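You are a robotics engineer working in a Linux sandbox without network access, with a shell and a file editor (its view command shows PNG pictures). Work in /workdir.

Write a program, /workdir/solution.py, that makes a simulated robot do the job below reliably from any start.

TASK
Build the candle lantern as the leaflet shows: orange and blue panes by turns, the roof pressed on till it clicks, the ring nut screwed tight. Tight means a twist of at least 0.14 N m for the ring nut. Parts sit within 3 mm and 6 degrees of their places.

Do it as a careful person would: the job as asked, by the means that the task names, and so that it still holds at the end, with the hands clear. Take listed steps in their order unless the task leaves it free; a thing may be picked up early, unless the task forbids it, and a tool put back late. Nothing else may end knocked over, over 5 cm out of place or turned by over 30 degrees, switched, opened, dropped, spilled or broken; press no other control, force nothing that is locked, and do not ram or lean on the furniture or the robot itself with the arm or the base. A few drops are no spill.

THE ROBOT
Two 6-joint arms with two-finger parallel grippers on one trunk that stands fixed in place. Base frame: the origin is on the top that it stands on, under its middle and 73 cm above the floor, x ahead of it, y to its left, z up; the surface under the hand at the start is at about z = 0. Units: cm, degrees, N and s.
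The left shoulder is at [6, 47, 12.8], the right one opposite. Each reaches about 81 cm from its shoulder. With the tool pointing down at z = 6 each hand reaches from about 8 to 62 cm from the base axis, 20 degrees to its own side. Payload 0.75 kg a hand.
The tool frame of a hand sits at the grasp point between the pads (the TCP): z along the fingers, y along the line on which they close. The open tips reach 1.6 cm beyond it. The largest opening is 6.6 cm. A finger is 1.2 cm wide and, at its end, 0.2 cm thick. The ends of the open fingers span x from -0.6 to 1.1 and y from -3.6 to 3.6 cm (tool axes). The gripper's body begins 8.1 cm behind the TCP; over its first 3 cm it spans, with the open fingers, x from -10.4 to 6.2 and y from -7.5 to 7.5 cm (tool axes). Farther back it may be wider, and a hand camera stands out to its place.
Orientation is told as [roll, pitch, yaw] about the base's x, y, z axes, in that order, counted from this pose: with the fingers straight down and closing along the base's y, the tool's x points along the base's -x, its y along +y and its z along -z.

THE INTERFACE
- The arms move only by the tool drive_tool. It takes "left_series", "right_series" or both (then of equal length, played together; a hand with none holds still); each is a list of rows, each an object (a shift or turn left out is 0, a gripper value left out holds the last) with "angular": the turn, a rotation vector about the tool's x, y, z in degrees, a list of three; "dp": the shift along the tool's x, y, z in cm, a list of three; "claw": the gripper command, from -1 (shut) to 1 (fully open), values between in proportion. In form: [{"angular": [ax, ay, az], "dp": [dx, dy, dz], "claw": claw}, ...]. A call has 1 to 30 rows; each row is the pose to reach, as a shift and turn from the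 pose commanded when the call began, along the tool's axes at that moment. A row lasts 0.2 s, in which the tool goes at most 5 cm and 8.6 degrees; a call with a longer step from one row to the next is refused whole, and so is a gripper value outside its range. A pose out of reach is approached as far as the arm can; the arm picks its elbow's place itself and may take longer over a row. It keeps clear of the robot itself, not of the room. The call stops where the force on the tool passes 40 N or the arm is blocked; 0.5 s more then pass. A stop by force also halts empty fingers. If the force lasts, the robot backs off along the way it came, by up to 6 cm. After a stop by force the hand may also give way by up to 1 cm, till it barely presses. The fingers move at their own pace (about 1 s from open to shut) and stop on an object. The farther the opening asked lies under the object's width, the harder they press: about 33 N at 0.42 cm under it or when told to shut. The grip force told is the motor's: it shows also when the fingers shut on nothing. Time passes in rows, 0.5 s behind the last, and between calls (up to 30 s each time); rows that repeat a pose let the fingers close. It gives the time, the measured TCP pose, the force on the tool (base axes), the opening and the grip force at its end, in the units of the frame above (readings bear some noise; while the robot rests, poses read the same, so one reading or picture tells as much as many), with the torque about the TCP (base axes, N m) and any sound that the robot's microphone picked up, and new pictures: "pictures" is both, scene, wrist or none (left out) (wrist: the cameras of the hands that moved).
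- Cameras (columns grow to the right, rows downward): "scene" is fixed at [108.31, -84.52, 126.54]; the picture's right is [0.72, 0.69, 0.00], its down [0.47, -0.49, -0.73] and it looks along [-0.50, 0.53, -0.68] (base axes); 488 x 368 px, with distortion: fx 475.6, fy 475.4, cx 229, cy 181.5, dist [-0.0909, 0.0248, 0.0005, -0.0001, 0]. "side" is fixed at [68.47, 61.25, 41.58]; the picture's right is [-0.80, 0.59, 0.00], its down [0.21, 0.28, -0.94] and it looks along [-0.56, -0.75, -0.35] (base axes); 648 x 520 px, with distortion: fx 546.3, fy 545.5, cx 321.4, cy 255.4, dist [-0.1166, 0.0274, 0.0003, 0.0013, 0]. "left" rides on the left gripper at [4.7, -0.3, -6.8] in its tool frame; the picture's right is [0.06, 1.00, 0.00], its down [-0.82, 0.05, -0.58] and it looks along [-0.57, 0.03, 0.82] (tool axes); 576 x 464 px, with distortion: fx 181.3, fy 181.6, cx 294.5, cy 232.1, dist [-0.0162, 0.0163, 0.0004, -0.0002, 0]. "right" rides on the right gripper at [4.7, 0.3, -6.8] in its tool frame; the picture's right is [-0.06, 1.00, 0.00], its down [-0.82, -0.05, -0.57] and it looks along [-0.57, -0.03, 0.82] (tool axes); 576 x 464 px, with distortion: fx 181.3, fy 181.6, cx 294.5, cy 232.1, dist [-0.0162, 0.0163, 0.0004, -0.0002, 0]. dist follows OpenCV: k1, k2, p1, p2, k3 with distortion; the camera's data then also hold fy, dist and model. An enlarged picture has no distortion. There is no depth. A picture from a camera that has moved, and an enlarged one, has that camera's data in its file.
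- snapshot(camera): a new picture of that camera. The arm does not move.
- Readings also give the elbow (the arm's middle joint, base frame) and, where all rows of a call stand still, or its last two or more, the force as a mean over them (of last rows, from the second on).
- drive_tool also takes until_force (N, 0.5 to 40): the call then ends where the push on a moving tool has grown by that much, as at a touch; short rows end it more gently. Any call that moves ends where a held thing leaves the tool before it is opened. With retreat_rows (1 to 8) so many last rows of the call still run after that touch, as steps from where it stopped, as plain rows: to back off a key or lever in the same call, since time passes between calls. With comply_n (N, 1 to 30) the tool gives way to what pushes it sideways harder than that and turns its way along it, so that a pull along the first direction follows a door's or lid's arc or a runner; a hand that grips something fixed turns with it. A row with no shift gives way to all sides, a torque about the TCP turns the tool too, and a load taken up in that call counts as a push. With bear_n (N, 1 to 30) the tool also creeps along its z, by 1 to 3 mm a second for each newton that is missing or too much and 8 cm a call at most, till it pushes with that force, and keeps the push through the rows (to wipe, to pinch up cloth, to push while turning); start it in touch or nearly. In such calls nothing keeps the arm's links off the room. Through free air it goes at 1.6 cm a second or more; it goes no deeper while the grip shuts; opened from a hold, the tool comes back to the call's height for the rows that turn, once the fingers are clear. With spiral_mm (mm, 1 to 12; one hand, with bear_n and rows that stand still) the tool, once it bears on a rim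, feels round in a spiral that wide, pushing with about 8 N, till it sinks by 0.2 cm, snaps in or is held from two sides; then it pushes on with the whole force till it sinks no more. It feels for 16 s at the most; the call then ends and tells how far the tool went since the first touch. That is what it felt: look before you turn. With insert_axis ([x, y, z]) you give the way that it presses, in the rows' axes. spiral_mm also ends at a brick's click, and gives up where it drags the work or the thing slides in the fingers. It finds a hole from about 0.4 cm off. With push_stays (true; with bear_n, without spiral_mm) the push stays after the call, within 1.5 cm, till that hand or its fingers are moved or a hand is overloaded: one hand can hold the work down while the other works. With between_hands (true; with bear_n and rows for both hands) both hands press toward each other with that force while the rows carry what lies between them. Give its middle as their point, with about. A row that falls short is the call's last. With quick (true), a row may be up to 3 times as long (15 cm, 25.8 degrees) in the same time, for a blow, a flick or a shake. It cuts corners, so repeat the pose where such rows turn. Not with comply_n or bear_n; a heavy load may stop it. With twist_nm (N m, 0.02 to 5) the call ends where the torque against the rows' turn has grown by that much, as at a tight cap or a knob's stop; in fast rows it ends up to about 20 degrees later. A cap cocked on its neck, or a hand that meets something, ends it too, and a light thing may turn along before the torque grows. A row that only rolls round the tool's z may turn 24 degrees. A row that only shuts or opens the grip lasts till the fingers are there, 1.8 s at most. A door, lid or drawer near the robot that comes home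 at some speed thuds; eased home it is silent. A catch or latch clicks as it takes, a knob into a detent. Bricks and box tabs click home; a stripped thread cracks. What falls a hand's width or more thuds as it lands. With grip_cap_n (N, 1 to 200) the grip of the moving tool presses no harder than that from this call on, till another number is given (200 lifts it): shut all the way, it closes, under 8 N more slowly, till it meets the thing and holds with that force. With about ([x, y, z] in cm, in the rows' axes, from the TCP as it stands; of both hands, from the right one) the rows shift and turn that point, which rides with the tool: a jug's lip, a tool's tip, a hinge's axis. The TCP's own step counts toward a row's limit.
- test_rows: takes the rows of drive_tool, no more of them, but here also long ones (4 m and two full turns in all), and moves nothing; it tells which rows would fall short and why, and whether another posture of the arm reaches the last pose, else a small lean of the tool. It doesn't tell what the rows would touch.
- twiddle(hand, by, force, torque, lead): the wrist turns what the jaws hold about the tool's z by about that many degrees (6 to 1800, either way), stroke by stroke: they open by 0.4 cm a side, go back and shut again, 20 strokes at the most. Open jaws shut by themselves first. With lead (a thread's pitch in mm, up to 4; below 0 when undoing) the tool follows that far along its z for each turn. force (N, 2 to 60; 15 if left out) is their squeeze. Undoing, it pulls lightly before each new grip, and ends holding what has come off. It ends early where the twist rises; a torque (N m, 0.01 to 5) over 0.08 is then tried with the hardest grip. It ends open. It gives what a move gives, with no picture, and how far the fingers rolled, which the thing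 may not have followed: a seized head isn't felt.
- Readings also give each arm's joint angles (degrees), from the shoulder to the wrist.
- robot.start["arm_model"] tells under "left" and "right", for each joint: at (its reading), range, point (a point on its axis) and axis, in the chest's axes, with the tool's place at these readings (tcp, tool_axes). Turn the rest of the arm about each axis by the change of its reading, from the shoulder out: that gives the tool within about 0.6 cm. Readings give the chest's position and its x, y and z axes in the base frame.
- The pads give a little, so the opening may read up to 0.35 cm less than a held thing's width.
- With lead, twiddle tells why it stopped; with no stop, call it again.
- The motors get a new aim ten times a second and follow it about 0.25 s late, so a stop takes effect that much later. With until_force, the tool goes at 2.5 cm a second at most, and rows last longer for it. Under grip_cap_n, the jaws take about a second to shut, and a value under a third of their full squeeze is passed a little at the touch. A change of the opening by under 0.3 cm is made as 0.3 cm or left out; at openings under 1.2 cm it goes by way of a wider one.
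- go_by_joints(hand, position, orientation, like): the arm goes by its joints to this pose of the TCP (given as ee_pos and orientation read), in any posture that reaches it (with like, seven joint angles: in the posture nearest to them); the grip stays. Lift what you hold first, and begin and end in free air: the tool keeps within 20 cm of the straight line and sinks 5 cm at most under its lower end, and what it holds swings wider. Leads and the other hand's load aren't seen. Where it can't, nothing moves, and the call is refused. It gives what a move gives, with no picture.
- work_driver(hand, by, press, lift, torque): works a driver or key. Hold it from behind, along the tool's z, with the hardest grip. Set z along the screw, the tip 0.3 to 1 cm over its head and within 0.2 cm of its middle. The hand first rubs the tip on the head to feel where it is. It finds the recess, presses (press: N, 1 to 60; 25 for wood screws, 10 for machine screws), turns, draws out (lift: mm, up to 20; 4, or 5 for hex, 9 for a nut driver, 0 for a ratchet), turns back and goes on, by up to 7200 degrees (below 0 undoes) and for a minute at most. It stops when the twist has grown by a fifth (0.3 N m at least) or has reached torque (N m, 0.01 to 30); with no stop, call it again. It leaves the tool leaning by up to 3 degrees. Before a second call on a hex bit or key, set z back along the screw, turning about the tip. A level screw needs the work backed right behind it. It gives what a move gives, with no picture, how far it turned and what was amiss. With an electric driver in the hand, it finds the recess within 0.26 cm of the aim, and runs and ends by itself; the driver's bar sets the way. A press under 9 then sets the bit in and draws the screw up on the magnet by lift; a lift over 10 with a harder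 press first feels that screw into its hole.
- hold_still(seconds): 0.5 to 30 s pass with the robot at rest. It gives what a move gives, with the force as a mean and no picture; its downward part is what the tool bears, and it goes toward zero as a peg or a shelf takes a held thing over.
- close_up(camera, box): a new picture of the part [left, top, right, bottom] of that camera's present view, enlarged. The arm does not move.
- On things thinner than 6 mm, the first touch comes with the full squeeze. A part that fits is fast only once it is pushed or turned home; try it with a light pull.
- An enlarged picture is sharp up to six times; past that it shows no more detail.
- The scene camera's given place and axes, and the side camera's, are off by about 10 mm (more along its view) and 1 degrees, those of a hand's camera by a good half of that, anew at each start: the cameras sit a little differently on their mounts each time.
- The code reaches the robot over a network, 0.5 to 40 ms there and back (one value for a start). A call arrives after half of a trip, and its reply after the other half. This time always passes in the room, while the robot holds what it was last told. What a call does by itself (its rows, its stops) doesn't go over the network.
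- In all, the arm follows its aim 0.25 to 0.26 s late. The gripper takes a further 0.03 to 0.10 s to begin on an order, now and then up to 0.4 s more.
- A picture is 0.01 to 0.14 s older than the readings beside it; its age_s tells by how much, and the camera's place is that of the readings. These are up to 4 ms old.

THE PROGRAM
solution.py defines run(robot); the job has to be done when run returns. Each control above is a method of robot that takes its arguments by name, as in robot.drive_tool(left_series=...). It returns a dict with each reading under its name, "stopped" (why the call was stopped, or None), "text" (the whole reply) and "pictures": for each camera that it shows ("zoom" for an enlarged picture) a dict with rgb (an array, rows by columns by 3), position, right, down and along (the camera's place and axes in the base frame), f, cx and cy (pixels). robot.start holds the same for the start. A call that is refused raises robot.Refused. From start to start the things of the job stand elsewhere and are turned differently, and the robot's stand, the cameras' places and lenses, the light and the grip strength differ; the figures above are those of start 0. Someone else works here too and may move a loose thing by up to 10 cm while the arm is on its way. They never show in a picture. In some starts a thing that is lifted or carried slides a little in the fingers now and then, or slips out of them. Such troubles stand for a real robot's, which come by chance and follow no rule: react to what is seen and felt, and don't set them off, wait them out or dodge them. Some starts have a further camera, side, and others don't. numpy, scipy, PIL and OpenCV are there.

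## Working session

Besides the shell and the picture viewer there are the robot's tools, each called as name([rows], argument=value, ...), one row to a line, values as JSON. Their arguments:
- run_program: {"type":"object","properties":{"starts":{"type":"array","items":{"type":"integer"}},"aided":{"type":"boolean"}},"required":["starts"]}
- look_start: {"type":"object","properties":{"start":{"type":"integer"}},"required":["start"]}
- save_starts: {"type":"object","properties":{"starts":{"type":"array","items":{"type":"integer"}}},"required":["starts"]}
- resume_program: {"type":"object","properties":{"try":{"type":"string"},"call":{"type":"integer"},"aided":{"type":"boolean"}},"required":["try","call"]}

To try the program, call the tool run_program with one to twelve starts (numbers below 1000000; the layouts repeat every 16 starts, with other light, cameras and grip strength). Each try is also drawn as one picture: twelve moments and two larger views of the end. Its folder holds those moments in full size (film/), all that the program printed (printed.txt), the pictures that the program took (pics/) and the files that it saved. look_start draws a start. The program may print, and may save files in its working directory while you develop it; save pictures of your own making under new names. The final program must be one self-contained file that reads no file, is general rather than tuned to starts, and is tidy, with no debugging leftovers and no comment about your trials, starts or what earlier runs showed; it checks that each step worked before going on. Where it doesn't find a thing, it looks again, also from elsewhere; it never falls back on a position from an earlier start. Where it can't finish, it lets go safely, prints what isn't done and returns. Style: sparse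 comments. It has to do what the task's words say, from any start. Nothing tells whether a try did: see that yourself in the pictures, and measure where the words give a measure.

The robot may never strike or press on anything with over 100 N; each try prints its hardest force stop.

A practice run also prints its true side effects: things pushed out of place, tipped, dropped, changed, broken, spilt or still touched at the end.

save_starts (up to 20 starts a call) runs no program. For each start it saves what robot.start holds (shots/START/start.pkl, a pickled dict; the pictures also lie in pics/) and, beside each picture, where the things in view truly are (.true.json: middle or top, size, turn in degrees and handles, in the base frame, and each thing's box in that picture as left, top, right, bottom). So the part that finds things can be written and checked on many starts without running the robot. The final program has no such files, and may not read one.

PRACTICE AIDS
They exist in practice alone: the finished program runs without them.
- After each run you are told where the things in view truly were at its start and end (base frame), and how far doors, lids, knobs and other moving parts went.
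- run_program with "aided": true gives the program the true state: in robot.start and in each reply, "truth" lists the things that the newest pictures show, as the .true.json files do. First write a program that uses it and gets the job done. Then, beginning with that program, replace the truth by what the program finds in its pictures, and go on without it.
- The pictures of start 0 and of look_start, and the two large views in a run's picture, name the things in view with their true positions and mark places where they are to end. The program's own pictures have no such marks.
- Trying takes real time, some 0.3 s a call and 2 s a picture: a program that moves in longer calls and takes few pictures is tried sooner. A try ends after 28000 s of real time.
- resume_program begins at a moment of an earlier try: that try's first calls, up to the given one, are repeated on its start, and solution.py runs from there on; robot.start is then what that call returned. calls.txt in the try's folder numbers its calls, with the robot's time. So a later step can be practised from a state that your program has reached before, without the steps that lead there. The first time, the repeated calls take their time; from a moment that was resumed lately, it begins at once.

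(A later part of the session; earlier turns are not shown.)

```bash
cd /workdir && cat tmp/drop.py && cat stub.sh build.py && wc -l src/*.py
```

```text
import sys; sys.path.insert(0,'/workdir')
import dev
from dev import *
import zlib
def truth_of(robot,name,b):
    r=robot.r.snapshot(camera='scene'); robot.calls+=1
    return [(t['centre'],t['foot_top_z'],t['tilt']) for t in r['truth'] if t['name']==NAMES[name] and not (name.endswith('pane') and t['tilt']<4)]
def run(robot):
    rng=np.random.default_rng(zlib.crc32(np.asarray(robot.start['pictures']['left']['rgb']).tobytes()))
    robot=Tap(robot); b=Builder(robot); VERB[0]=0; trace(b,robot)
    todo={id(p):1 for p in [b.holder,b.candle,b.panes['orange'][rng.integers(3)],b.panes['blue'][rng.integers(3)],b.nut]}
    _send=Hand.send; gone={}
    def send(h,commands,**kw):
        p=h.held
        if p is not None and id(p) in todo and len(commands)>3:
            at=gone.setdefault(id(p),[rng.uniform(9 if p.shape is PANE else 6,30)]); last=h.q
            for k,c in enumerate(commands):
                at[0]-=norm(h.arm.forward(c)[:3,3]-h.arm.forward(last)[:3,3]); last=c
                if at[0]<0:
                    del todo[id(p)]; _send(h,list(commands[:k+1]))
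                    here=h.pose[:3,3].round(1); claw=h.claw; h.claw=(h.width+0.7)/3.3-1; _send(h,[h.aim]*4); h.claw=claw; _send(h,[h.aim]*7); _send(h,[h.aim]*7)
                    print('DROP',p.name,'from',here,'->',truth_of(robot,p.name,b),'c%d v%d'%(robot.calls,len(LOG)))
                    raise Stopped('slip')
        return _send(h,commands,**kw)
    Hand.send=send
    _rake=b.rake
    def rake(p):
        c=robot.calls; m=p.middle.round(1); r=_rake(p); print('RAKE',r,'c%d'%c,m,'->',p.middle.round(1),truth_of(robot,p.name,b)); return r
    b.rake=rake
    _wick=b.find_wick
    def wick():
        _wick(); print('WICK v%d'%len(LOG),b.candle.pose[:3,2].round(2))
    b.find_wick=wick
    _p=b.persist
    def persist(step,*a):
        try: _p(step,*a)
        except Trouble as t:
            print('FAILED',t,'c%d v%d'%(robot.calls,len(LOG)))
            if not a: raise
            for h in b.hands:
                b.back_out(h)
                if h.held: b.set_down(h)
            for t in list(b.things):
                if t.colour and not t.found: t.put(None,flat(60,0),NUDGED); t.slot=None
    b.persist=persist
    try: b.build()
    except Exception: traceback.print_exc(file=sys.stdout,limit=-3)
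    print(' | '.join(NOTE),'cpu %.0f'%time.process_time()); dump(b)
printf "import sys; sys.path.insert(0,'/workdir')\nfrom dev import main\ndef run(robot): main(robot)\n" > /workdir/solution.py
import glob
open('/workdir/solution.py','w').write(''.join(open(f).read() for f in sorted(glob.glob('/workdir/src/[a-z]_*.py'))))
   84 src/a_geom.py
   49 src/b_kin.py
  269 src/c_vision.py
  100 src/d_shapes.py
   87 src/e_belief.py
  299 src/f_hand.py
  190 src/g_scene.py
  237 src/h_search.py
  383 src/i_handle.py
  256 src/j_job.py
 1954 total
```

```bash
cd /workdir && cat src/j_job.py
```

```text
# ---------------------------------------------------------------- the job

NUT_SEAT = ROOF_SEAT + CHIMNEY_TOP
RING_TOP = 4.75
FIRM, TIGHT = 0.24, 0.34
WINDOW = [(x, 0, z) for x in np.linspace(-2.2, 2.2, 9) for z in np.linspace(1.5, 8.5, 9)]
OVER_PANE = [(x, 0, PANE_HEIGHT + z) for x in np.linspace(-2.4, 2.4, 15) for z in (0.4, 0.55)]
HOLDER_AXIS = [Z * z for z in np.linspace(0.5, 4.8, 30)]
CANDLE_AXIS = [Z * z for z in np.linspace(2.4, 5.2, 30)]


class Builder(Handler):
    first_side = None  # the side of the frame that takes the first pane, known once the parts are found

    def survey(self):
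        self.find(self.frame)
        self.calibrate()

    def take_stock(self):
        self.find(self.roof, *self.panes['orange'], *self.panes['blue'], self.holder, self.nut, self.candle)
        self.first_side = round((heading(self.right.arm.shoulder - self.frame.middle) - heading(self.frame.pose[:3, 0])) / 60)

    def leave(self, hand):
        """From here on the held part counts as sitting in the frame."""
        part, hand.held = hand.held, None
        part.put(self.frame, part.seat, SEATED)

    def views_of(self, part):
        """Pictures of a fitted part from one place after another, with the frame made out in each."""
        hand = min(self.hands, key=lambda h: norm(h.pose[:3, 3] - part.middle))
        for _ in range(3):
            self.post_watcher(hand, part, part.pose, [hand.q])
            view = self.look_at(hand.other, self.frame, part)
            if self.observe(self.frame, view, NUDGED, ROUGH):
                yield view
            self.spent.append(hand.other.q)

    def is_there(self, view, part, points, colour):
        shown = self.shows(view, part, points, colour)
        return len(shown) > 5 and shown.mean() > 0.5

    def fit_upright(self, part, base, entry, axis, colour):
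        """The holder on its peg, or the candle in the holder."""
        if part.parent is not self.frame:
            hand = self.enter(part, standing(range(30, 390, 60), base), entry, 0)
            hand.press(lambda: self.off(part)[2] < 0.2 and hand.force[2] > 14, 33)
            if self.off(part)[2] > 0.35:
                raise Trouble(f'the {part.name} does not go home')
            self.leave(hand)
            self.let_go(hand, CLEAR_OF_FRAME + 2 - hand.pose[2, 3])
        if not any(self.is_there(view, part, axis, colour) for view in self.views_of(part)):
            raise Missing(part)

    def fit_pane(self, colour, number):
        """Each colour takes every second side of the frame. A fallen pane waits till its rack is empty."""
        panes, first = self.panes[colour], self.first_side + (colour == 'blue')
        panes[number:] = sorted(panes[number:], key=lambda pane: (pane.parent is None, pane.slot is None))
        pane = panes[number]
        seats = [spin(Z, 60 * (first + 2 * k)) @ flat(SLOT_APOTHEM, 0, 90, FLOOR) for k in range(number, 3)]
        if pane.parent is not self.frame:
            hand = self.enter(pane, [seats[0], seats[0] @ spin(Z, 180)], FRAME_TOP - FLOOR, 2.0, also=seats[1:])
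            for height in (7.4, 5.6, 3.8, 2.0):
                self.aim(hand, height)
                if not hand.press(lambda: self.off(pane)[2] < height + 0.7, 28):
                    raise Trouble(f'the {pane.name} sticks in its slot')
            self.leave(hand)
            self.let_go(hand, 3.5)
        there = False
        for view in self.views_of(pane):
            if self.is_there(view, pane, WINDOW, colour):
                there = True
                if not self.is_there(view, pane, OVER_PANE, colour):
                    return
                self.push_home(view.hand.other, pane)
        raise Trouble(f'the {pane.name} stands proud') if there else Missing(pane)

    def push_home(self, hand, pane):
        """Bear on a pane's top edge with the shut fingertips."""
        tips = [pose(Z * (PANE_HEIGHT + 1.6), down(yaw)) for yaw in (90, -90)]
        grasp = self.best_grasp(hand, pane, tips, 0, rise=3.5)[1]
        if grasp is None:
            raise Trouble(f'no room to push the {pane.name} home')
        T = pane.pose @ grasp
        hand.grip(0)
        self.go(hand, hand.joints_for(pose(Z * 3.5) @ T, bend=10.0))
        hand.settle(pose(Z * 3) @ T)
        hand.press(lambda: hand.pose[2, 3] < T[2, 3] + 0.1, 25)
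        hand.rise(4)

    def seen_off(self, part, doubt):
        """How far from its seat a part on top of the frame is seen to be."""
        for view in self.views_of(part):
            if self.observe(part, view, doubt):
                return self.off(part)
        raise Missing(part)

    def nearest_hand(self):
        return self.left if self.frame.pose[1, 3] > 0 else self.right

    @property
    def roof_is_fast(self):
        """Whether the roof has clicked home and has not popped off since."""
        heard = ' '.join(self.sounds)
        return heard.rfind('snap') > heard.rfind('pop')

    def press_roof(self, hand):
        with suppress(Stopped):
            hand.press(lambda: self.roof_is_fast and hand.force[2] > 18, 37)

    def fit_roof(self):
        roof, frame = self.roof, self.frame
        if roof.parent is not frame or not self.roof_is_fast:
            self.sounds.clear()
            hand = self.enter(roof, standing(range(0, 360, 60), ROOF_SEAT), FRAME_TOP - ROOF_SEAT, 0)
            self.leave(hand)
            self.press_roof(hand)
            self.let_go(hand, 5)
        if not self.roof_is_fast:
            self.seen_off(roof, (0.5, 0.5, 0.4, 3, 3, 2))
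            raise Trouble('the roof has not clicked home')
        roof.put(frame, roof.seat, SEATED)
        frame.shape, frame.bulk = LANTERN, LANTERN_BULK
        self.things.remove(roof)

    def fit_nut(self):
        nut = self.nut
        if nut.parent is self.frame:
            hand = self.nearest_hand()
            self.clasp(hand, nut, *by_the_top(NUT, RING_TOP - HOLDS[NUT].height))
        else:
            hand = self.enter(nut, standing(range(0, 360, 30), NUT_SEAT), ROOF_SEAT + STUD_TOP - NUT_SEAT, 0, roll=-160)
            self.leave(hand)
            self.centre(hand)
            hand.press(lambda: False, 8)
        try:
            tight = self.screw_down(hand)
        finally:
            nut.seat = flat(0, 0, heading(-(inv(self.frame.pose) @ hand.pose)[:3, 0]), NUT_SEAT)
            nut.put(self.frame, nut.seat, (0.1, 0.1, 0.4, 2, 2, 5))
        self.let_go(hand, 5)
        if self.seen_off(nut, (0.1, 0.1, 0.1, 2, 2, 8))[2] > 0.28 or not tight:
            raise Trouble('the ring nut is not down and tight')
        if not self.roof_is_fast:
            raise Trouble('the roof has come loose')

    def centre(self, hand, height=None):
        """Stand the hand upright over the stud."""
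        top = apply(self.frame.pose, Z * NUT_SEAT)
        top[2] = hand.pose[2, 3] if height is None else top[2] + height
        hand.settle(pose(top, down(heading(-hand.pose[:3, 0]))), tolerance=(0.06, 0.06, 0.2, 0.8, 0.8, 3), tries=6)

    def screw_down(self, hand):
        """Turn the nut by strokes of the wrist. Tells whether it has come tight."""
        for stroke in range(26):
            if not self.roof_is_fast:
                self.press_roof(hand)
                hand.relax()
            snug = hand.wind(160) or stroke > 15
            if hand.q[5] > 120:
                hand.grip(4.6)
                hand.follow([hand.q - 180 * ROLL])
                self.centre(hand, RING_TOP + max(0.5 - 0.05 * stroke, 0))
                self.shut(hand, self.nut, HOLDS[NUT].width)
            if snug and self.tighten(hand):
                return True
        return False

    def tighten(self, hand):
        """Bear on the nut, so that the lantern stays, and turn on by small steps till the twist tells of a stop."""
        hand.press(lambda: False, hand.force[2] + 8)
        twists = []
        while len(twists) < 30 and hand.twist < TIGHT:
            hand.send([hand.aim + 1.2 * ROLL] * 2)
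            twists.append(hand.twist)
        return hand.twist >= TIGHT or np.median(twists[-10:]) > FIRM

    # ---- when a step goes wrong

    def back_out(self, hand):
        """Take note of a part that has slipped out, let go of what is not carried, and get into free air."""
        part = hand.held
        if part and not hand.gripping:
            if part.seat is not None and norm(self.off(part)[:2]) < 1.0:
                self.leave(hand)
            else:
                part.put(None, part.pose, ROUGH)
                hand.held, part.found = None, False
        if hand.held is None and hand.claw == -1:
            hand.grip(min(hand.opening + 0.9, OPEN))
        for _ in range(5):
            path = hand.line(hand.pose, hand.pose @ pose(-Z * 3))
            if path is None or self.clearance(hand, hand.q, self.obstacles(hand)) > 1.0:
                break
            hand.follow(path[1:], 1.0)
        hand.synchronise()

    def recover(self, trouble):
        for hand in sorted(self.hands, key=lambda h: h.held is not None):
            self.back_out(hand)
        if self.setbacks == 4:
            for hand in self.hands:
                if hand.held:
                    self.set_down(hand)
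        if self.first_side is not None:
            suspects = [t for t in self.things if t.colour and not t.found]
            suspects += [trouble.thing] if trouble.thing and trouble.thing.parent not in self.hands else []
            for thing in dict.fromkeys([self.frame] + suspects):
                self.locate(thing)

    def persist(self, step, *arguments):
        trouble, self.spent = None, []
        for self.setbacks in range(8):
            try:
                if trouble:
                    self.recover(trouble)
                return step(*arguments)
            except Lost:
                raise
            except Trouble as error:
                print(f'Trying again: {error}.')
                trouble = error
        raise trouble

    def steps(self):
        yield 'finding the frame', self.survey
        yield 'finding the parts', self.take_stock
        yield 'the candle holder', self.fit_upright, self.holder, FLOOR, PEG_TOP - FLOOR, HOLDER_AXIS, 'brass'
        yield 'the candle', self.fit_upright, self.candle, FLOOR + CUP_FLOOR, HOLDER_TOP - CUP_FLOOR, CANDLE_AXIS, 'pale'
        for colour, number in product(self.panes, range(3)):
            yield f'{colour} pane {number + 1}', self.fit_pane, colour, number
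        yield 'the roof', self.fit_roof
        yield 'the ring nut', self.fit_nut

    def build(self):
        steps = list(self.steps())
        try:
            for hand in self.hands:
                hand.synchronise()
            while steps:
                self.persist(*steps[0][1:])
                steps.pop(0)
            print('The lantern is built.')
        except Trouble as trouble:
            print(f'Giving up: {trouble}. Not done: {", ".join(step[0] for step in steps)}.')
        for hand in self.hands:
            with suppress(Trouble):
                self.back_out(hand)
                if hand.held:
                    self.set_down(hand)
                self.park(hand)


def run(robot):
    Builder(robot).build()
```

```bash
cd /workdir && cat src/i_handle.py
```

```text
# ---------------------------------------------------------------- handling

IN_HAND = (0.25, 0.08, 0.25, 1.2, 4.0, 1.2)
STEADY = (0.08, 0.03, 0.08, 0.5, 1.2, 0.4)
SLIPPED = (0.8, 0.1, 0.8, 1.5, 14.0, 2.0)
SEATED = (0.03, 0.03, 0.03, 0.3, 0.3, 0.3)
CLEAR_OF_FRAME = FRAME_TOP + 1.2

Hold = namedtuple('Hold', 'height width yaws lying_at lying_width')
ALL_ROUND = range(0, 360, 20)
HOLDS = {HOLDER: Hold(5.3, 2.88, ALL_ROUND, 0.9, 3.18), CANDLE: Hold(5.3, 2.2, ALL_ROUND, 1.3, 2.2),
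         PANE: Hold(9.8, 0.3, (0, 180), 3.0, 5.9), ROOF: Hold(6.6, 3.76, ALL_ROUND, None, None),
         NUT: Hold(3.7, 0.49, (0, 180), 0.7, 2.68)}


def opening_for(width):
    return min(width + (1.8 if width < 1 else 2.2), OPEN)


def by_the_top(shape, base=0.0):
    """Grasps from above, in the part's axes, and the width between the fingers."""
    hold = HOLDS[shape]
    return [pose(Z * (base + hold.height), down(yaw)) for yaw in hold.yaws], hold.width


def by_the_side(part):
    """Grasps across a lying part, with the fingertips just over the table, and the width between the fingers."""
    hold, grasps = HOLDS[part.shape], []
    if part.shape is PANE and abs(part.pose[2, 0]) > 0.8:  # it stands on a long edge
        side = pose(Z * hold.lying_at, turn(Y, 90 * np.sign(part.pose[2, 0])))
        return [side @ pose(Z * 2.75, down(yaw)) for yaw in hold.yaws], hold.width
    point, yaw = apply(part.pose, Z * hold.lying_at), heading(part.pose[:3, 2])
    for flip, lean, roll in product((0, 180), (0, 15, -15, 30, -30), (0,) if part.shape is PANE else (0, 11, -11)):
        T = pose(point, down(yaw + flip) @ turn(Y, lean) @ turn(X, roll))
        lowest = apply(T, fingers(round(opening_for(hold.lying_width), 1)).points)[:, 2].min()
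        grasps.append(inv(part.pose) @ T @ pose(Z * (0.3 - lowest) / T[2, 2]))
    return grasps, hold.lying_width


def overfolded(path):
    """By how much the elbow bends past where the hand, as it is rolled, comes too near the upper arm."""
    return max((path[:, 2] - 156 + np.minimum(np.abs(wrap(path[:, 5], 180)), 45) / 5).max(), 0)


class Handler(Searcher):
    def gap(self, hand, path, ignore=(), opening=None):
        obstacles = self.obstacles(hand, (*ignore, hand.other))
        return min(self.clearance(hand, q, obstacles, opening, table=False) for q in path[::-2])

    def best_grasp(self, hand, thing, grasps, width, rise=6.5):
        """The grasp that has the most room, with its worth; after a setback, chance has a say."""
        options = [(-np.inf, None)]
        for grasp in grasps:
            T = thing.pose @ grasp
            path = hand.line(T @ pose(-Z * rise), T)
            gap = 0 if path is None else self.gap(hand, path, (thing, thing.parent), opening_for(width))
            if gap > 0.3:
                awkward = abs(path[0, 5]) / 150 + angle_between(T[:3, 2], -Z) / 35 + 3 * (-0.7 < grasp[2, 2] < -0.1)
                chance = self.random.uniform() * min(self.setbacks, 2)
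                options.append((min(gap, 2.5) - awkward - overfolded(path) + chance, grasp))
        return max(options, key=lambda option: option[0])

    def clasp(self, hand, thing, grasps, width, rise=6.5):
        """Shut the fingers on a thing, with a last look from just before it."""
        hand.grip(opening_for(width))
        grasp = self.best_grasp(hand, thing, grasps, width, rise)[1] if len(grasps) > 1 else grasps[0]
        q = None if grasp is None else hand.joints_for(thing.pose @ grasp @ pose(-Z * rise), bend=10.0)
        if q is None:
            raise Trouble(f'no room to grasp the {thing.name}', thing)
        self.go(hand, q)
        if not self.sight(hand, thing, *((IN_HAND, SLIPPED) if thing is hand.other.held else (NUDGED, ROUGH))):
            raise Missing(thing)
        T = thing.pose @ grasp
        if thing.parent is None and not thing.upright:  # its roll may have been seen anew
            T = min((thing.pose @ g for g in by_the_side(thing)[0]), key=lambda T: norm(rotvec(T @ inv(hand.pose))))
        hand.slide(T @ pose(-Z * 2.8))
        hand.slide(T, 1.0)
        hand.settle(T, tolerance=(0.08, 0.08, 0.15, 1.2, 1.2, 1.5), tries=4)
        if norm(hand.pose[:3, 3] - T[:3, 3]) > 0.7:
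            raise Trouble(f'the {hand.side} hand does not get to the {thing.name}', thing)
        if thing.shape is PANE and thing.middle[2] < 1:
            hand.press(lambda: False, 12)
        self.shut(hand, thing, width)

    def shut(self, hand, thing, width):
        hand.width = width
        hand.grip(0)
        if not hand.gripping:
            raise Trouble(f'the fingers missed the {thing.name}', thing)

    def seize(self, hand, part, grasps, width):
        self.clasp(hand, part, grasps, width)
        held = inv(hand.pose) @ part.pose
        held[1, 3] -= apply(held, apply(inv(held), Z)[2] * Z)[1]
        part.put(hand, held, IN_HAND)
        hand.held, part.slot = part, None

    def let_go(self, hand, rise):
        hand.grip(min(hand.width + 0.7, OPEN))
        hand.rise(rise)

    def hand_over(self, giver):
        """Pass a part that was picked up lying to the other hand, which takes it by its top."""
        taker, part, options = giver.other, giver.held, []
        grasps, width = by_the_top(part.shape)
        self.sight(giver, part, IN_HAND, SLIPPED)
        if part.place.value[2, 2] < -0.17:
            self.set_down(giver)
            raise Missing(part)
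        for _ in range(3000 // len(grasps)):
            x, y, z, azimuth, tilt, roll = self.random.uniform((16, -8, 20, -45, 15, 0), (36, 8, 34, 45, 75, 360))
            T = pose((x, y, z), turn(toward(azimuth), -giver.sign * tilt) @ down(roll))
            q = giver.joints_for(T)
            for grasp in grasps if q is not None else ():
                path = [taker.joints_for(T @ part.place.value @ grasp @ pose(-Z * back)) for back in (6.5, 0)]
                if all(p is not None for p in path):
                    joints = np.array([q, *path])
                    options.append((np.abs(joints[:, 3]).max() + np.abs(joints[:, 5]).sum() / 10
                                    - joints[:, 4].min() - min(joints[:, 2].min(), 70) / 2, q, path, grasp))
        for _, q, path, grasp in sorted(options, key=lambda option: option[0])[:150]:
            if (self.clearance(giver, q, self.obstacles(giver, (taker,))) > 3
                    and self.gap(taker, path[::-1], (part,), OPEN) > 3
                    and self.clearance(taker, path[1], giver.body(q)[1:], opening_for(width)) > 1):
                break
        else:
            raise Trouble('no room to change hands')
        self.park(taker)
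        self.go(giver, q)
        self.sight(giver, part, STEADY, SLIPPED)
        self.seize(taker, part, [grasp], width)
        giver.held = None
        giver.grip(min(giver.opening + 1.5, OPEN))
        giver.slide(giver.pose @ pose(-Z * 7))

    def set_down(self, hand):
        """Put the held part on a free piece of the table, upright if it is held by its top."""
        part, obstacles = hand.held, self.obstacles(hand, [hand.other])
        held = part.place.value
        axis = DOWN @ held[:3, 2]
        R = align(axis, Z if axis[2] > 0.7 else axis * [1, 1, 0]) @ DOWN
        height = -apply(pose(R=R) @ held, part.shape.points)[:, 2].min()
        spots = [np.array([x, hand.sign * y, height]) for x in range(12, 36, 3) for y in range(0, 36, 3)]
        spots.sort(key=lambda spot: norm(spot - (22, hand.sign * 18, 0)))
        for margin, spot, yaw in product((4.0, 1.0), spots, (-45, -135)):
            T = pose(spot, turn(Z, hand.sign * yaw) @ R)
            path = hand.line(pose(Z * 5) @ T, T)
            if path is not None and all(self.clearance(hand, q, obstacles, table=False) > margin for q in path[::2]):
                self.go(hand, path[0])
                hand.slide(pose(Z * 0.5) @ T, 1.0)
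                hand.press(lambda: False, 14)
                part.put(None, part.pose, ROUGH)
                hand.held = None
                return self.let_go(hand, 6)
        raise Trouble(f'no free place for the {part.name}')

    def rake(self, pane):
        """Draw a fallen pane by the fingertips off what it leans on or lies against. Tells whether that was possible."""
        skin, options = apply(pane.pose, PANE.skin), []
        for way in map(toward, ALL_ROUND):
            rooms = [self.room(pane, skin + way * distance) for distance in (0, 1, 2, 4, 6, 8)]
            if min(rooms) < rooms[0] - 0.2 or not in_work_area(pane.middle + way * 8, 9):
                continue
            spot = min(apply(pane.pose, box((-1.6, 0, 1.6), (0,), (1.5, 5, 8.5))), key=lambda p: p[2] - 0.1 * p @ way)
            for hand, yaw in product(self.hands, range(0, 360, 45)):
                T = pose(spot + Z * 1.8, down(yaw))
                paths = [hand.line(pose(Z * 4) @ T, T, 2.0), hand.line(T, pose(way * 8) @ T, 2.0)]
                if all(path is not None and overfolded(path) < 1 for path in paths):
                    gap = self.gap(hand, np.vstack(paths), (pane,), 0)
                    if gap > 0.5:
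                        options.append((rooms[-1] + min(gap, 2.5) + self.random.uniform() * self.setbacks, hand, T, way))
        if not options:
            return False
        _, hand, T, way = max(options, key=lambda option: option[0])
        hand.grip(0)
        self.go(hand, hand.joints_for(pose(Z * 4) @ T, bend=10.0))
        hand.slide(pose(Z * 0.8) @ T, 1.0)
        hand.press(lambda: False, 7)
        hand.slide(pose((*(T[:2, 3] + way[:2] * 8), 1.3), T[:3, :3]), 0.6)
        hand.rise(6)
        pane.put(None, pose(way * 8) @ pane.pose, ROUGH)
        return True

    # ---- the frame has to stand within reach of the arm that works on it

    def bring(self, hand, points, anyway=False):
        """Drag the frame, clear of the loose parts, to where the hand reaches these points of it, or else the first."""
        frame = self.frame
        here = frame.pose[:3, 3] * [1, 1, 0]
        loose = [t for t in self.things if t.found and t.parent is None and t is not frame]
        skin = np.vstack([FIXTURES.skin] + [apply(t.pose, t.bulk.skin) for t in loose])
        skin = apply(inv(frame.pose), skin[skin[:, 2] < FRAME_TOP] * [1, 1, 0] + 0.5 * Z)
        spots = [np.array([x, y, 0.0]) for x in range(12, 36) for y in range(-20, 21) if np.hypot(x, y) > 16]

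        def within(spot, bend):
            yaw = heading(spot - hand.arm.shoulder)
            return all(hand.joints_for(pose(point + spot - here, down(yaw)), bend) is not None
                       for point in apply(frame.pose, points))

        def cost(spot):
            crowding = sum(max((12 if t.upright else 16) - norm(t.middle[:2] - spot[:2]), 0) for t in loose if t.colour)
            return 0.3 * norm(spot - here) + 0.2 * abs(spot[0] - 19) + crowding + 4 * (not within(spot, 35))

        def clear(a, b):
            shifts = (np.linspace(b, a, 12) - here) @ frame.pose[:3, :3]
            return all(FRAME_BULK.distance(skin - shift).min() > room for shift in shifts)

        for points, bend, margin in ((points, 27, 1.5), (points[:1], 18, 0.7)):
            if within(here, bend) and norm(here) > 10 * margin and not anyway:
                return
            room = min(margin, FRAME_BULK.distance(skin).min() - 0.1)
            goals = sorted((spot for spot in spots if within(spot, bend + 2) and norm(spot - here) > 1), key=cost)
            if any(clear(here, goal) and self.drag(goal - here) for goal in goals):
                return
        for via in sorted((spot for spot in spots[::5] if norm(spot - here) > 3), key=lambda spot: norm(spot - here)):
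            if clear(here, via) and any(clear(via, goal) for goal in goals[::4]) and self.drag(via - here):
                raise Trouble('the frame has to go round a part')
        raise Trouble('no free place for the frame')

    def drag(self, shift):
        frame, options = self.frame, []
        inside = [t for t in self.things if t.parent is frame]
        glazed = [round(heading(t.place.value[:3, 3]) / 60) % 6 for t in inside if t.shape is PANE]
        holds = [(spin(Z, 60 * side) @ pose((5.92, 0, RAIL_TOP + 0.6), down(yaw)), 0.5 if side in glazed else 0.2)
                 for side, yaw in product(range(6), (90, -90))]
        if frame.shape is LANTERN:
            grasps, width = by_the_top(ROOF, ROOF_SEAT)
            holds = [(grasp, width) for grasp in grasps]
        for hand, (grasp, width) in product([hand for hand in self.hands if hand.held is None], holds):
            T = frame.pose @ grasp
            paths = [hand.line(a, b, 3.0) for a, b in ((pose(Z * 6.5) @ T, T), (T, pose(shift) @ T),
                                                       (pose(shift) @ T, pose(shift + Z * 4) @ T))]
            if all(path is not None for path in paths):
                path = np.vstack(paths)
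                gap = self.gap(hand, path, (frame, *inside), opening_for(width))
                if gap > 1.0:
                    ease = min(path[:, 2].min(), 60) / 15 - np.abs(path[:, 5]).max() / 200 - 6 * width
                    options.append((min(gap, 3) + ease + self.random.uniform() * self.setbacks, hand, grasp, width))
        if not options:
            return False
        _, hand, grasp, width = max(options, key=lambda option: option[0])
        self.park(hand.other)
        self.clasp(hand, frame, [grasp], width)
        start = hand.pose
        hand.follow(hand.line(pose(Z * 0.15) @ start, pose(shift + Z * 0.15) @ start), 0.8)
        frame.put(None, pose((hand.pose - start)[:3, 3] * [1, 1, 0]) @ frame.pose, NUDGED)
        hand.grip(opening_for(width))
        hand.rise(4)
        if not self.sight(hand, frame, (0.6, 0.6, 0.02, 0.1, 0.1, 5)):
            raise Missing(frame)
        return True

    def fetch(self, part, points):
        """Get the part into a hand that holds it by its top and reaches these points of the frame."""
        if part.parent not in self.hands:
            if not part.upright and HOLDS[part.shape].lying_at is None:
                raise Lost(f'the {part.name} has fallen over')
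            if part is self.candle and not part.upright:
                self.find_wick()
            grasps, width = by_the_top(part.shape) if part.upright else by_the_side(part)
            worth = {hand: self.best_grasp(hand, part, grasps, width)[0] for hand in self.hands}
            fitter = {hand: hand if part.upright else hand.other for hand in self.hands}
            hand = max(self.hands, key=lambda h: worth[h] + fitter[h].sign * np.clip(self.frame.pose[1, 3], -1, 1))
            flat_pane = part.shape is PANE and abs(part.pose[2, 1]) > 0.6
            if flat_pane and (worth[hand] < -1 or part.middle[2] > 0.9) and self.rake(part):
                raise Missing(part)
            cramped = worth[hand] == -np.inf
            if cramped:
                hand = self.left if part.middle[1] > 0 else self.right
            self.bring(fitter[hand], points, cramped and norm((part.middle - self.frame.middle)[:2]) < 20)
            if norm(hand.other.pose[:3, 3] - part.middle) < 22:
                self.park(hand.other)
            self.seize(hand, part, grasps, width)
            hand.rise(11 if part.shape is PANE and part.upright else 5)
            hand.synchronise()
        if part.place.value[2, 2] > -0.7:
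            self.hand_over(part.parent)
        self.bring(part.parent, points)
        return part.parent

    # ---- fitting a held part

    def best_seat(self, hand, seats, rise, lowest, roll):
        """Of the held part's equal poses in the frame, the one that suits the hand best, with the way down to it."""
        options, ignore = [], [self.frame] + [t for t in self.things if t.parent is self.frame]
        for seat in seats:
            T = self.frame.pose @ seat @ inv(hand.held.place.value)
            path = hand.line(pose(Z * rise) @ T, pose(Z * lowest) @ T, 2.0)
            if path is not None:
                gap = self.gap(hand, path, ignore)
                if gap > 0.5:
                    options.append((min(gap, 3.0) - abs(path[0, 5] - roll) / 150, seat, path))
        if not options:
            raise Trouble(f'the {hand.side} arm has no room over the frame')
        return max(options, key=lambda option: option[0])[1:]

    def post_watcher(self, hand, part, T, path, again=False):
        """Put the idle hand where it sees the part at T, clear of the working hand's path and not where it has failed.

        It looks across the working hand's line of sight or, when posted again, across its own last one.
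        """
        watcher, points, middle = hand.other, apply(T, part.shape.skin), apply(T, part.shape.middle)
        screens = hand.body(path[-1])[:2] + hand.body(path[0])[:2]
        screens += [(t.shape, t.pose) for t in self.things if t.found and t is not part]
        obstacles = self.obstacles(watcher, (hand,)) + hand.body(path[0]) + hand.body(path[-1])
        corners = apply(self.frame.pose, self.frame.bulk.points)
        known = middle - (watcher.eye() if again else hand.eye(path[0]))[0][:3, 3]

        def worth(q):
            way = watcher.eye(q)[0][:3, 3] - middle
            across = (1.5 if again else 0.4) * norm(np.cross(way, known)) / norm(way) / norm(known)
            if part.shape in (PANE, NUT):
                across = min(abs(way @ T[:3, 1]) / norm(way), 0.7)
            return (across + self.in_sight(watcher, q, points, screens) + 0.5 * self.in_sight(watcher, q, corners, [])
                    - 0.004 * norm(way) - 0.01 * np.sqrt(norm(q - watcher.q))
                    - sum(np.exp(-norm(q - old) / 25) for old in self.spent))

        if watcher.opening < OPEN - 0.3:
            watcher.grip(OPEN)
        options = [self.vantage(watcher, middle, distance, watcher.sign * azimuth, elevation, (0, lean, 0))
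                   for distance, azimuth, elevation, lean in self.random.uniform((22, -20, 14, -15), (42, 150, 48, 15), (200, 4))]
        options = [q for q in options + [watcher.q] if q is not None and watcher.first.inside(watcher.pixels(points, q), 10).all()]
        for q in sorted(options, key=worth, reverse=True):
            way = self.clearance(watcher, q, obstacles) > 3 and self.route(watcher, q)
            if way:
                if q is not watcher.q:
                    watcher.follow(way)
                return
        raise Trouble('no place from which to watch')

    def measure(self, hand, doubt, frame_doubt):
        """See the held part and the frame from both hands; tells whether the watching hand saw both."""
        part = hand.held
        view = self.look_at(hand.other, part, self.frame)
        if not (self.observe(self.frame, view, frame_doubt, ROUGH) and self.observe(part, view, doubt, SLIPPED)):
            return False
        view = self.look_at(hand, part, self.frame)
        self.observe(self.frame, view)
        self.observe(part, view)
        return True

    def off(self, part):
        """How far a part is from its seat, in the seat's axes."""
        return unscrew(inv(self.frame.pose @ part.seat) @ part.pose)

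    def over_seat(self, part, height):
        """The hand's pose that holds the part that far over its seat."""
        return pose(Z * height) @ self.frame.pose @ part.seat @ inv(part.place.value)

    def aim(self, hand, height):
        T = self.over_seat(hand.held, height)
        if norm(T[:3, 3] - hand.pose[:3, 3]) > 0.4 or norm(rotvec(T @ inv(hand.pose))) > 2:
            hand.slide(T, 1.0)

    def enter(self, part, seats, entry, lowest, roll=0, also=()):
        """Fetch a part and start it into its seat, which begins `entry` higher up. Gives the hand that holds it."""
        rise = max(CLEAR_OF_FRAME - seats[0][2, 3], entry + 1.2)
        hand = self.fetch(part, [apply(seat, Z * (rise + HOLDS[part.shape].height)) for seat in (seats[0], *also)])
        part.seat, path = self.best_seat(hand, seats, rise, lowest, roll)
        self.go(hand, path[0])
        for _ in range(4):
            hovering = pose(Z * (entry + 0.6)) @ self.frame.pose @ part.seat
            self.post_watcher(hand, part, hovering, path)
            if self.measure(hand, IN_HAND, NUDGED):
                if angle_between(part.place.value[:3, 2], -Z) > (30 if part.shape is PANE else 10):
                    self.set_down(hand)
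                    raise Missing(part)
                if part is self.roof:  # it hides the frame from the working hand's camera
                    self.post_watcher(hand, part, hovering, path, again=True)
                    self.measure(hand, STEADY, UNTOUCHED)
                if self.off(part)[2] > entry + 3:
                    self.aim(hand, rise)
                    self.aim(hand, entry + 0.9)
                    self.measure(hand, STEADY, UNTOUCHED)
                self.aim(hand, entry + 0.5)
                hand.dip(self.over_seat(part, entry), part.place.value[:3, 3])
                self.measure(hand, STEADY, NUDGED)
                if self.off(part)[2] < entry - 0.24 and norm(self.off(part)[:2]) < 0.45:
                    return hand
                hand.rise(1.3)
            self.spent.append(hand.other.q)
        raise Trouble(f'the {part.name} does not go in')
```

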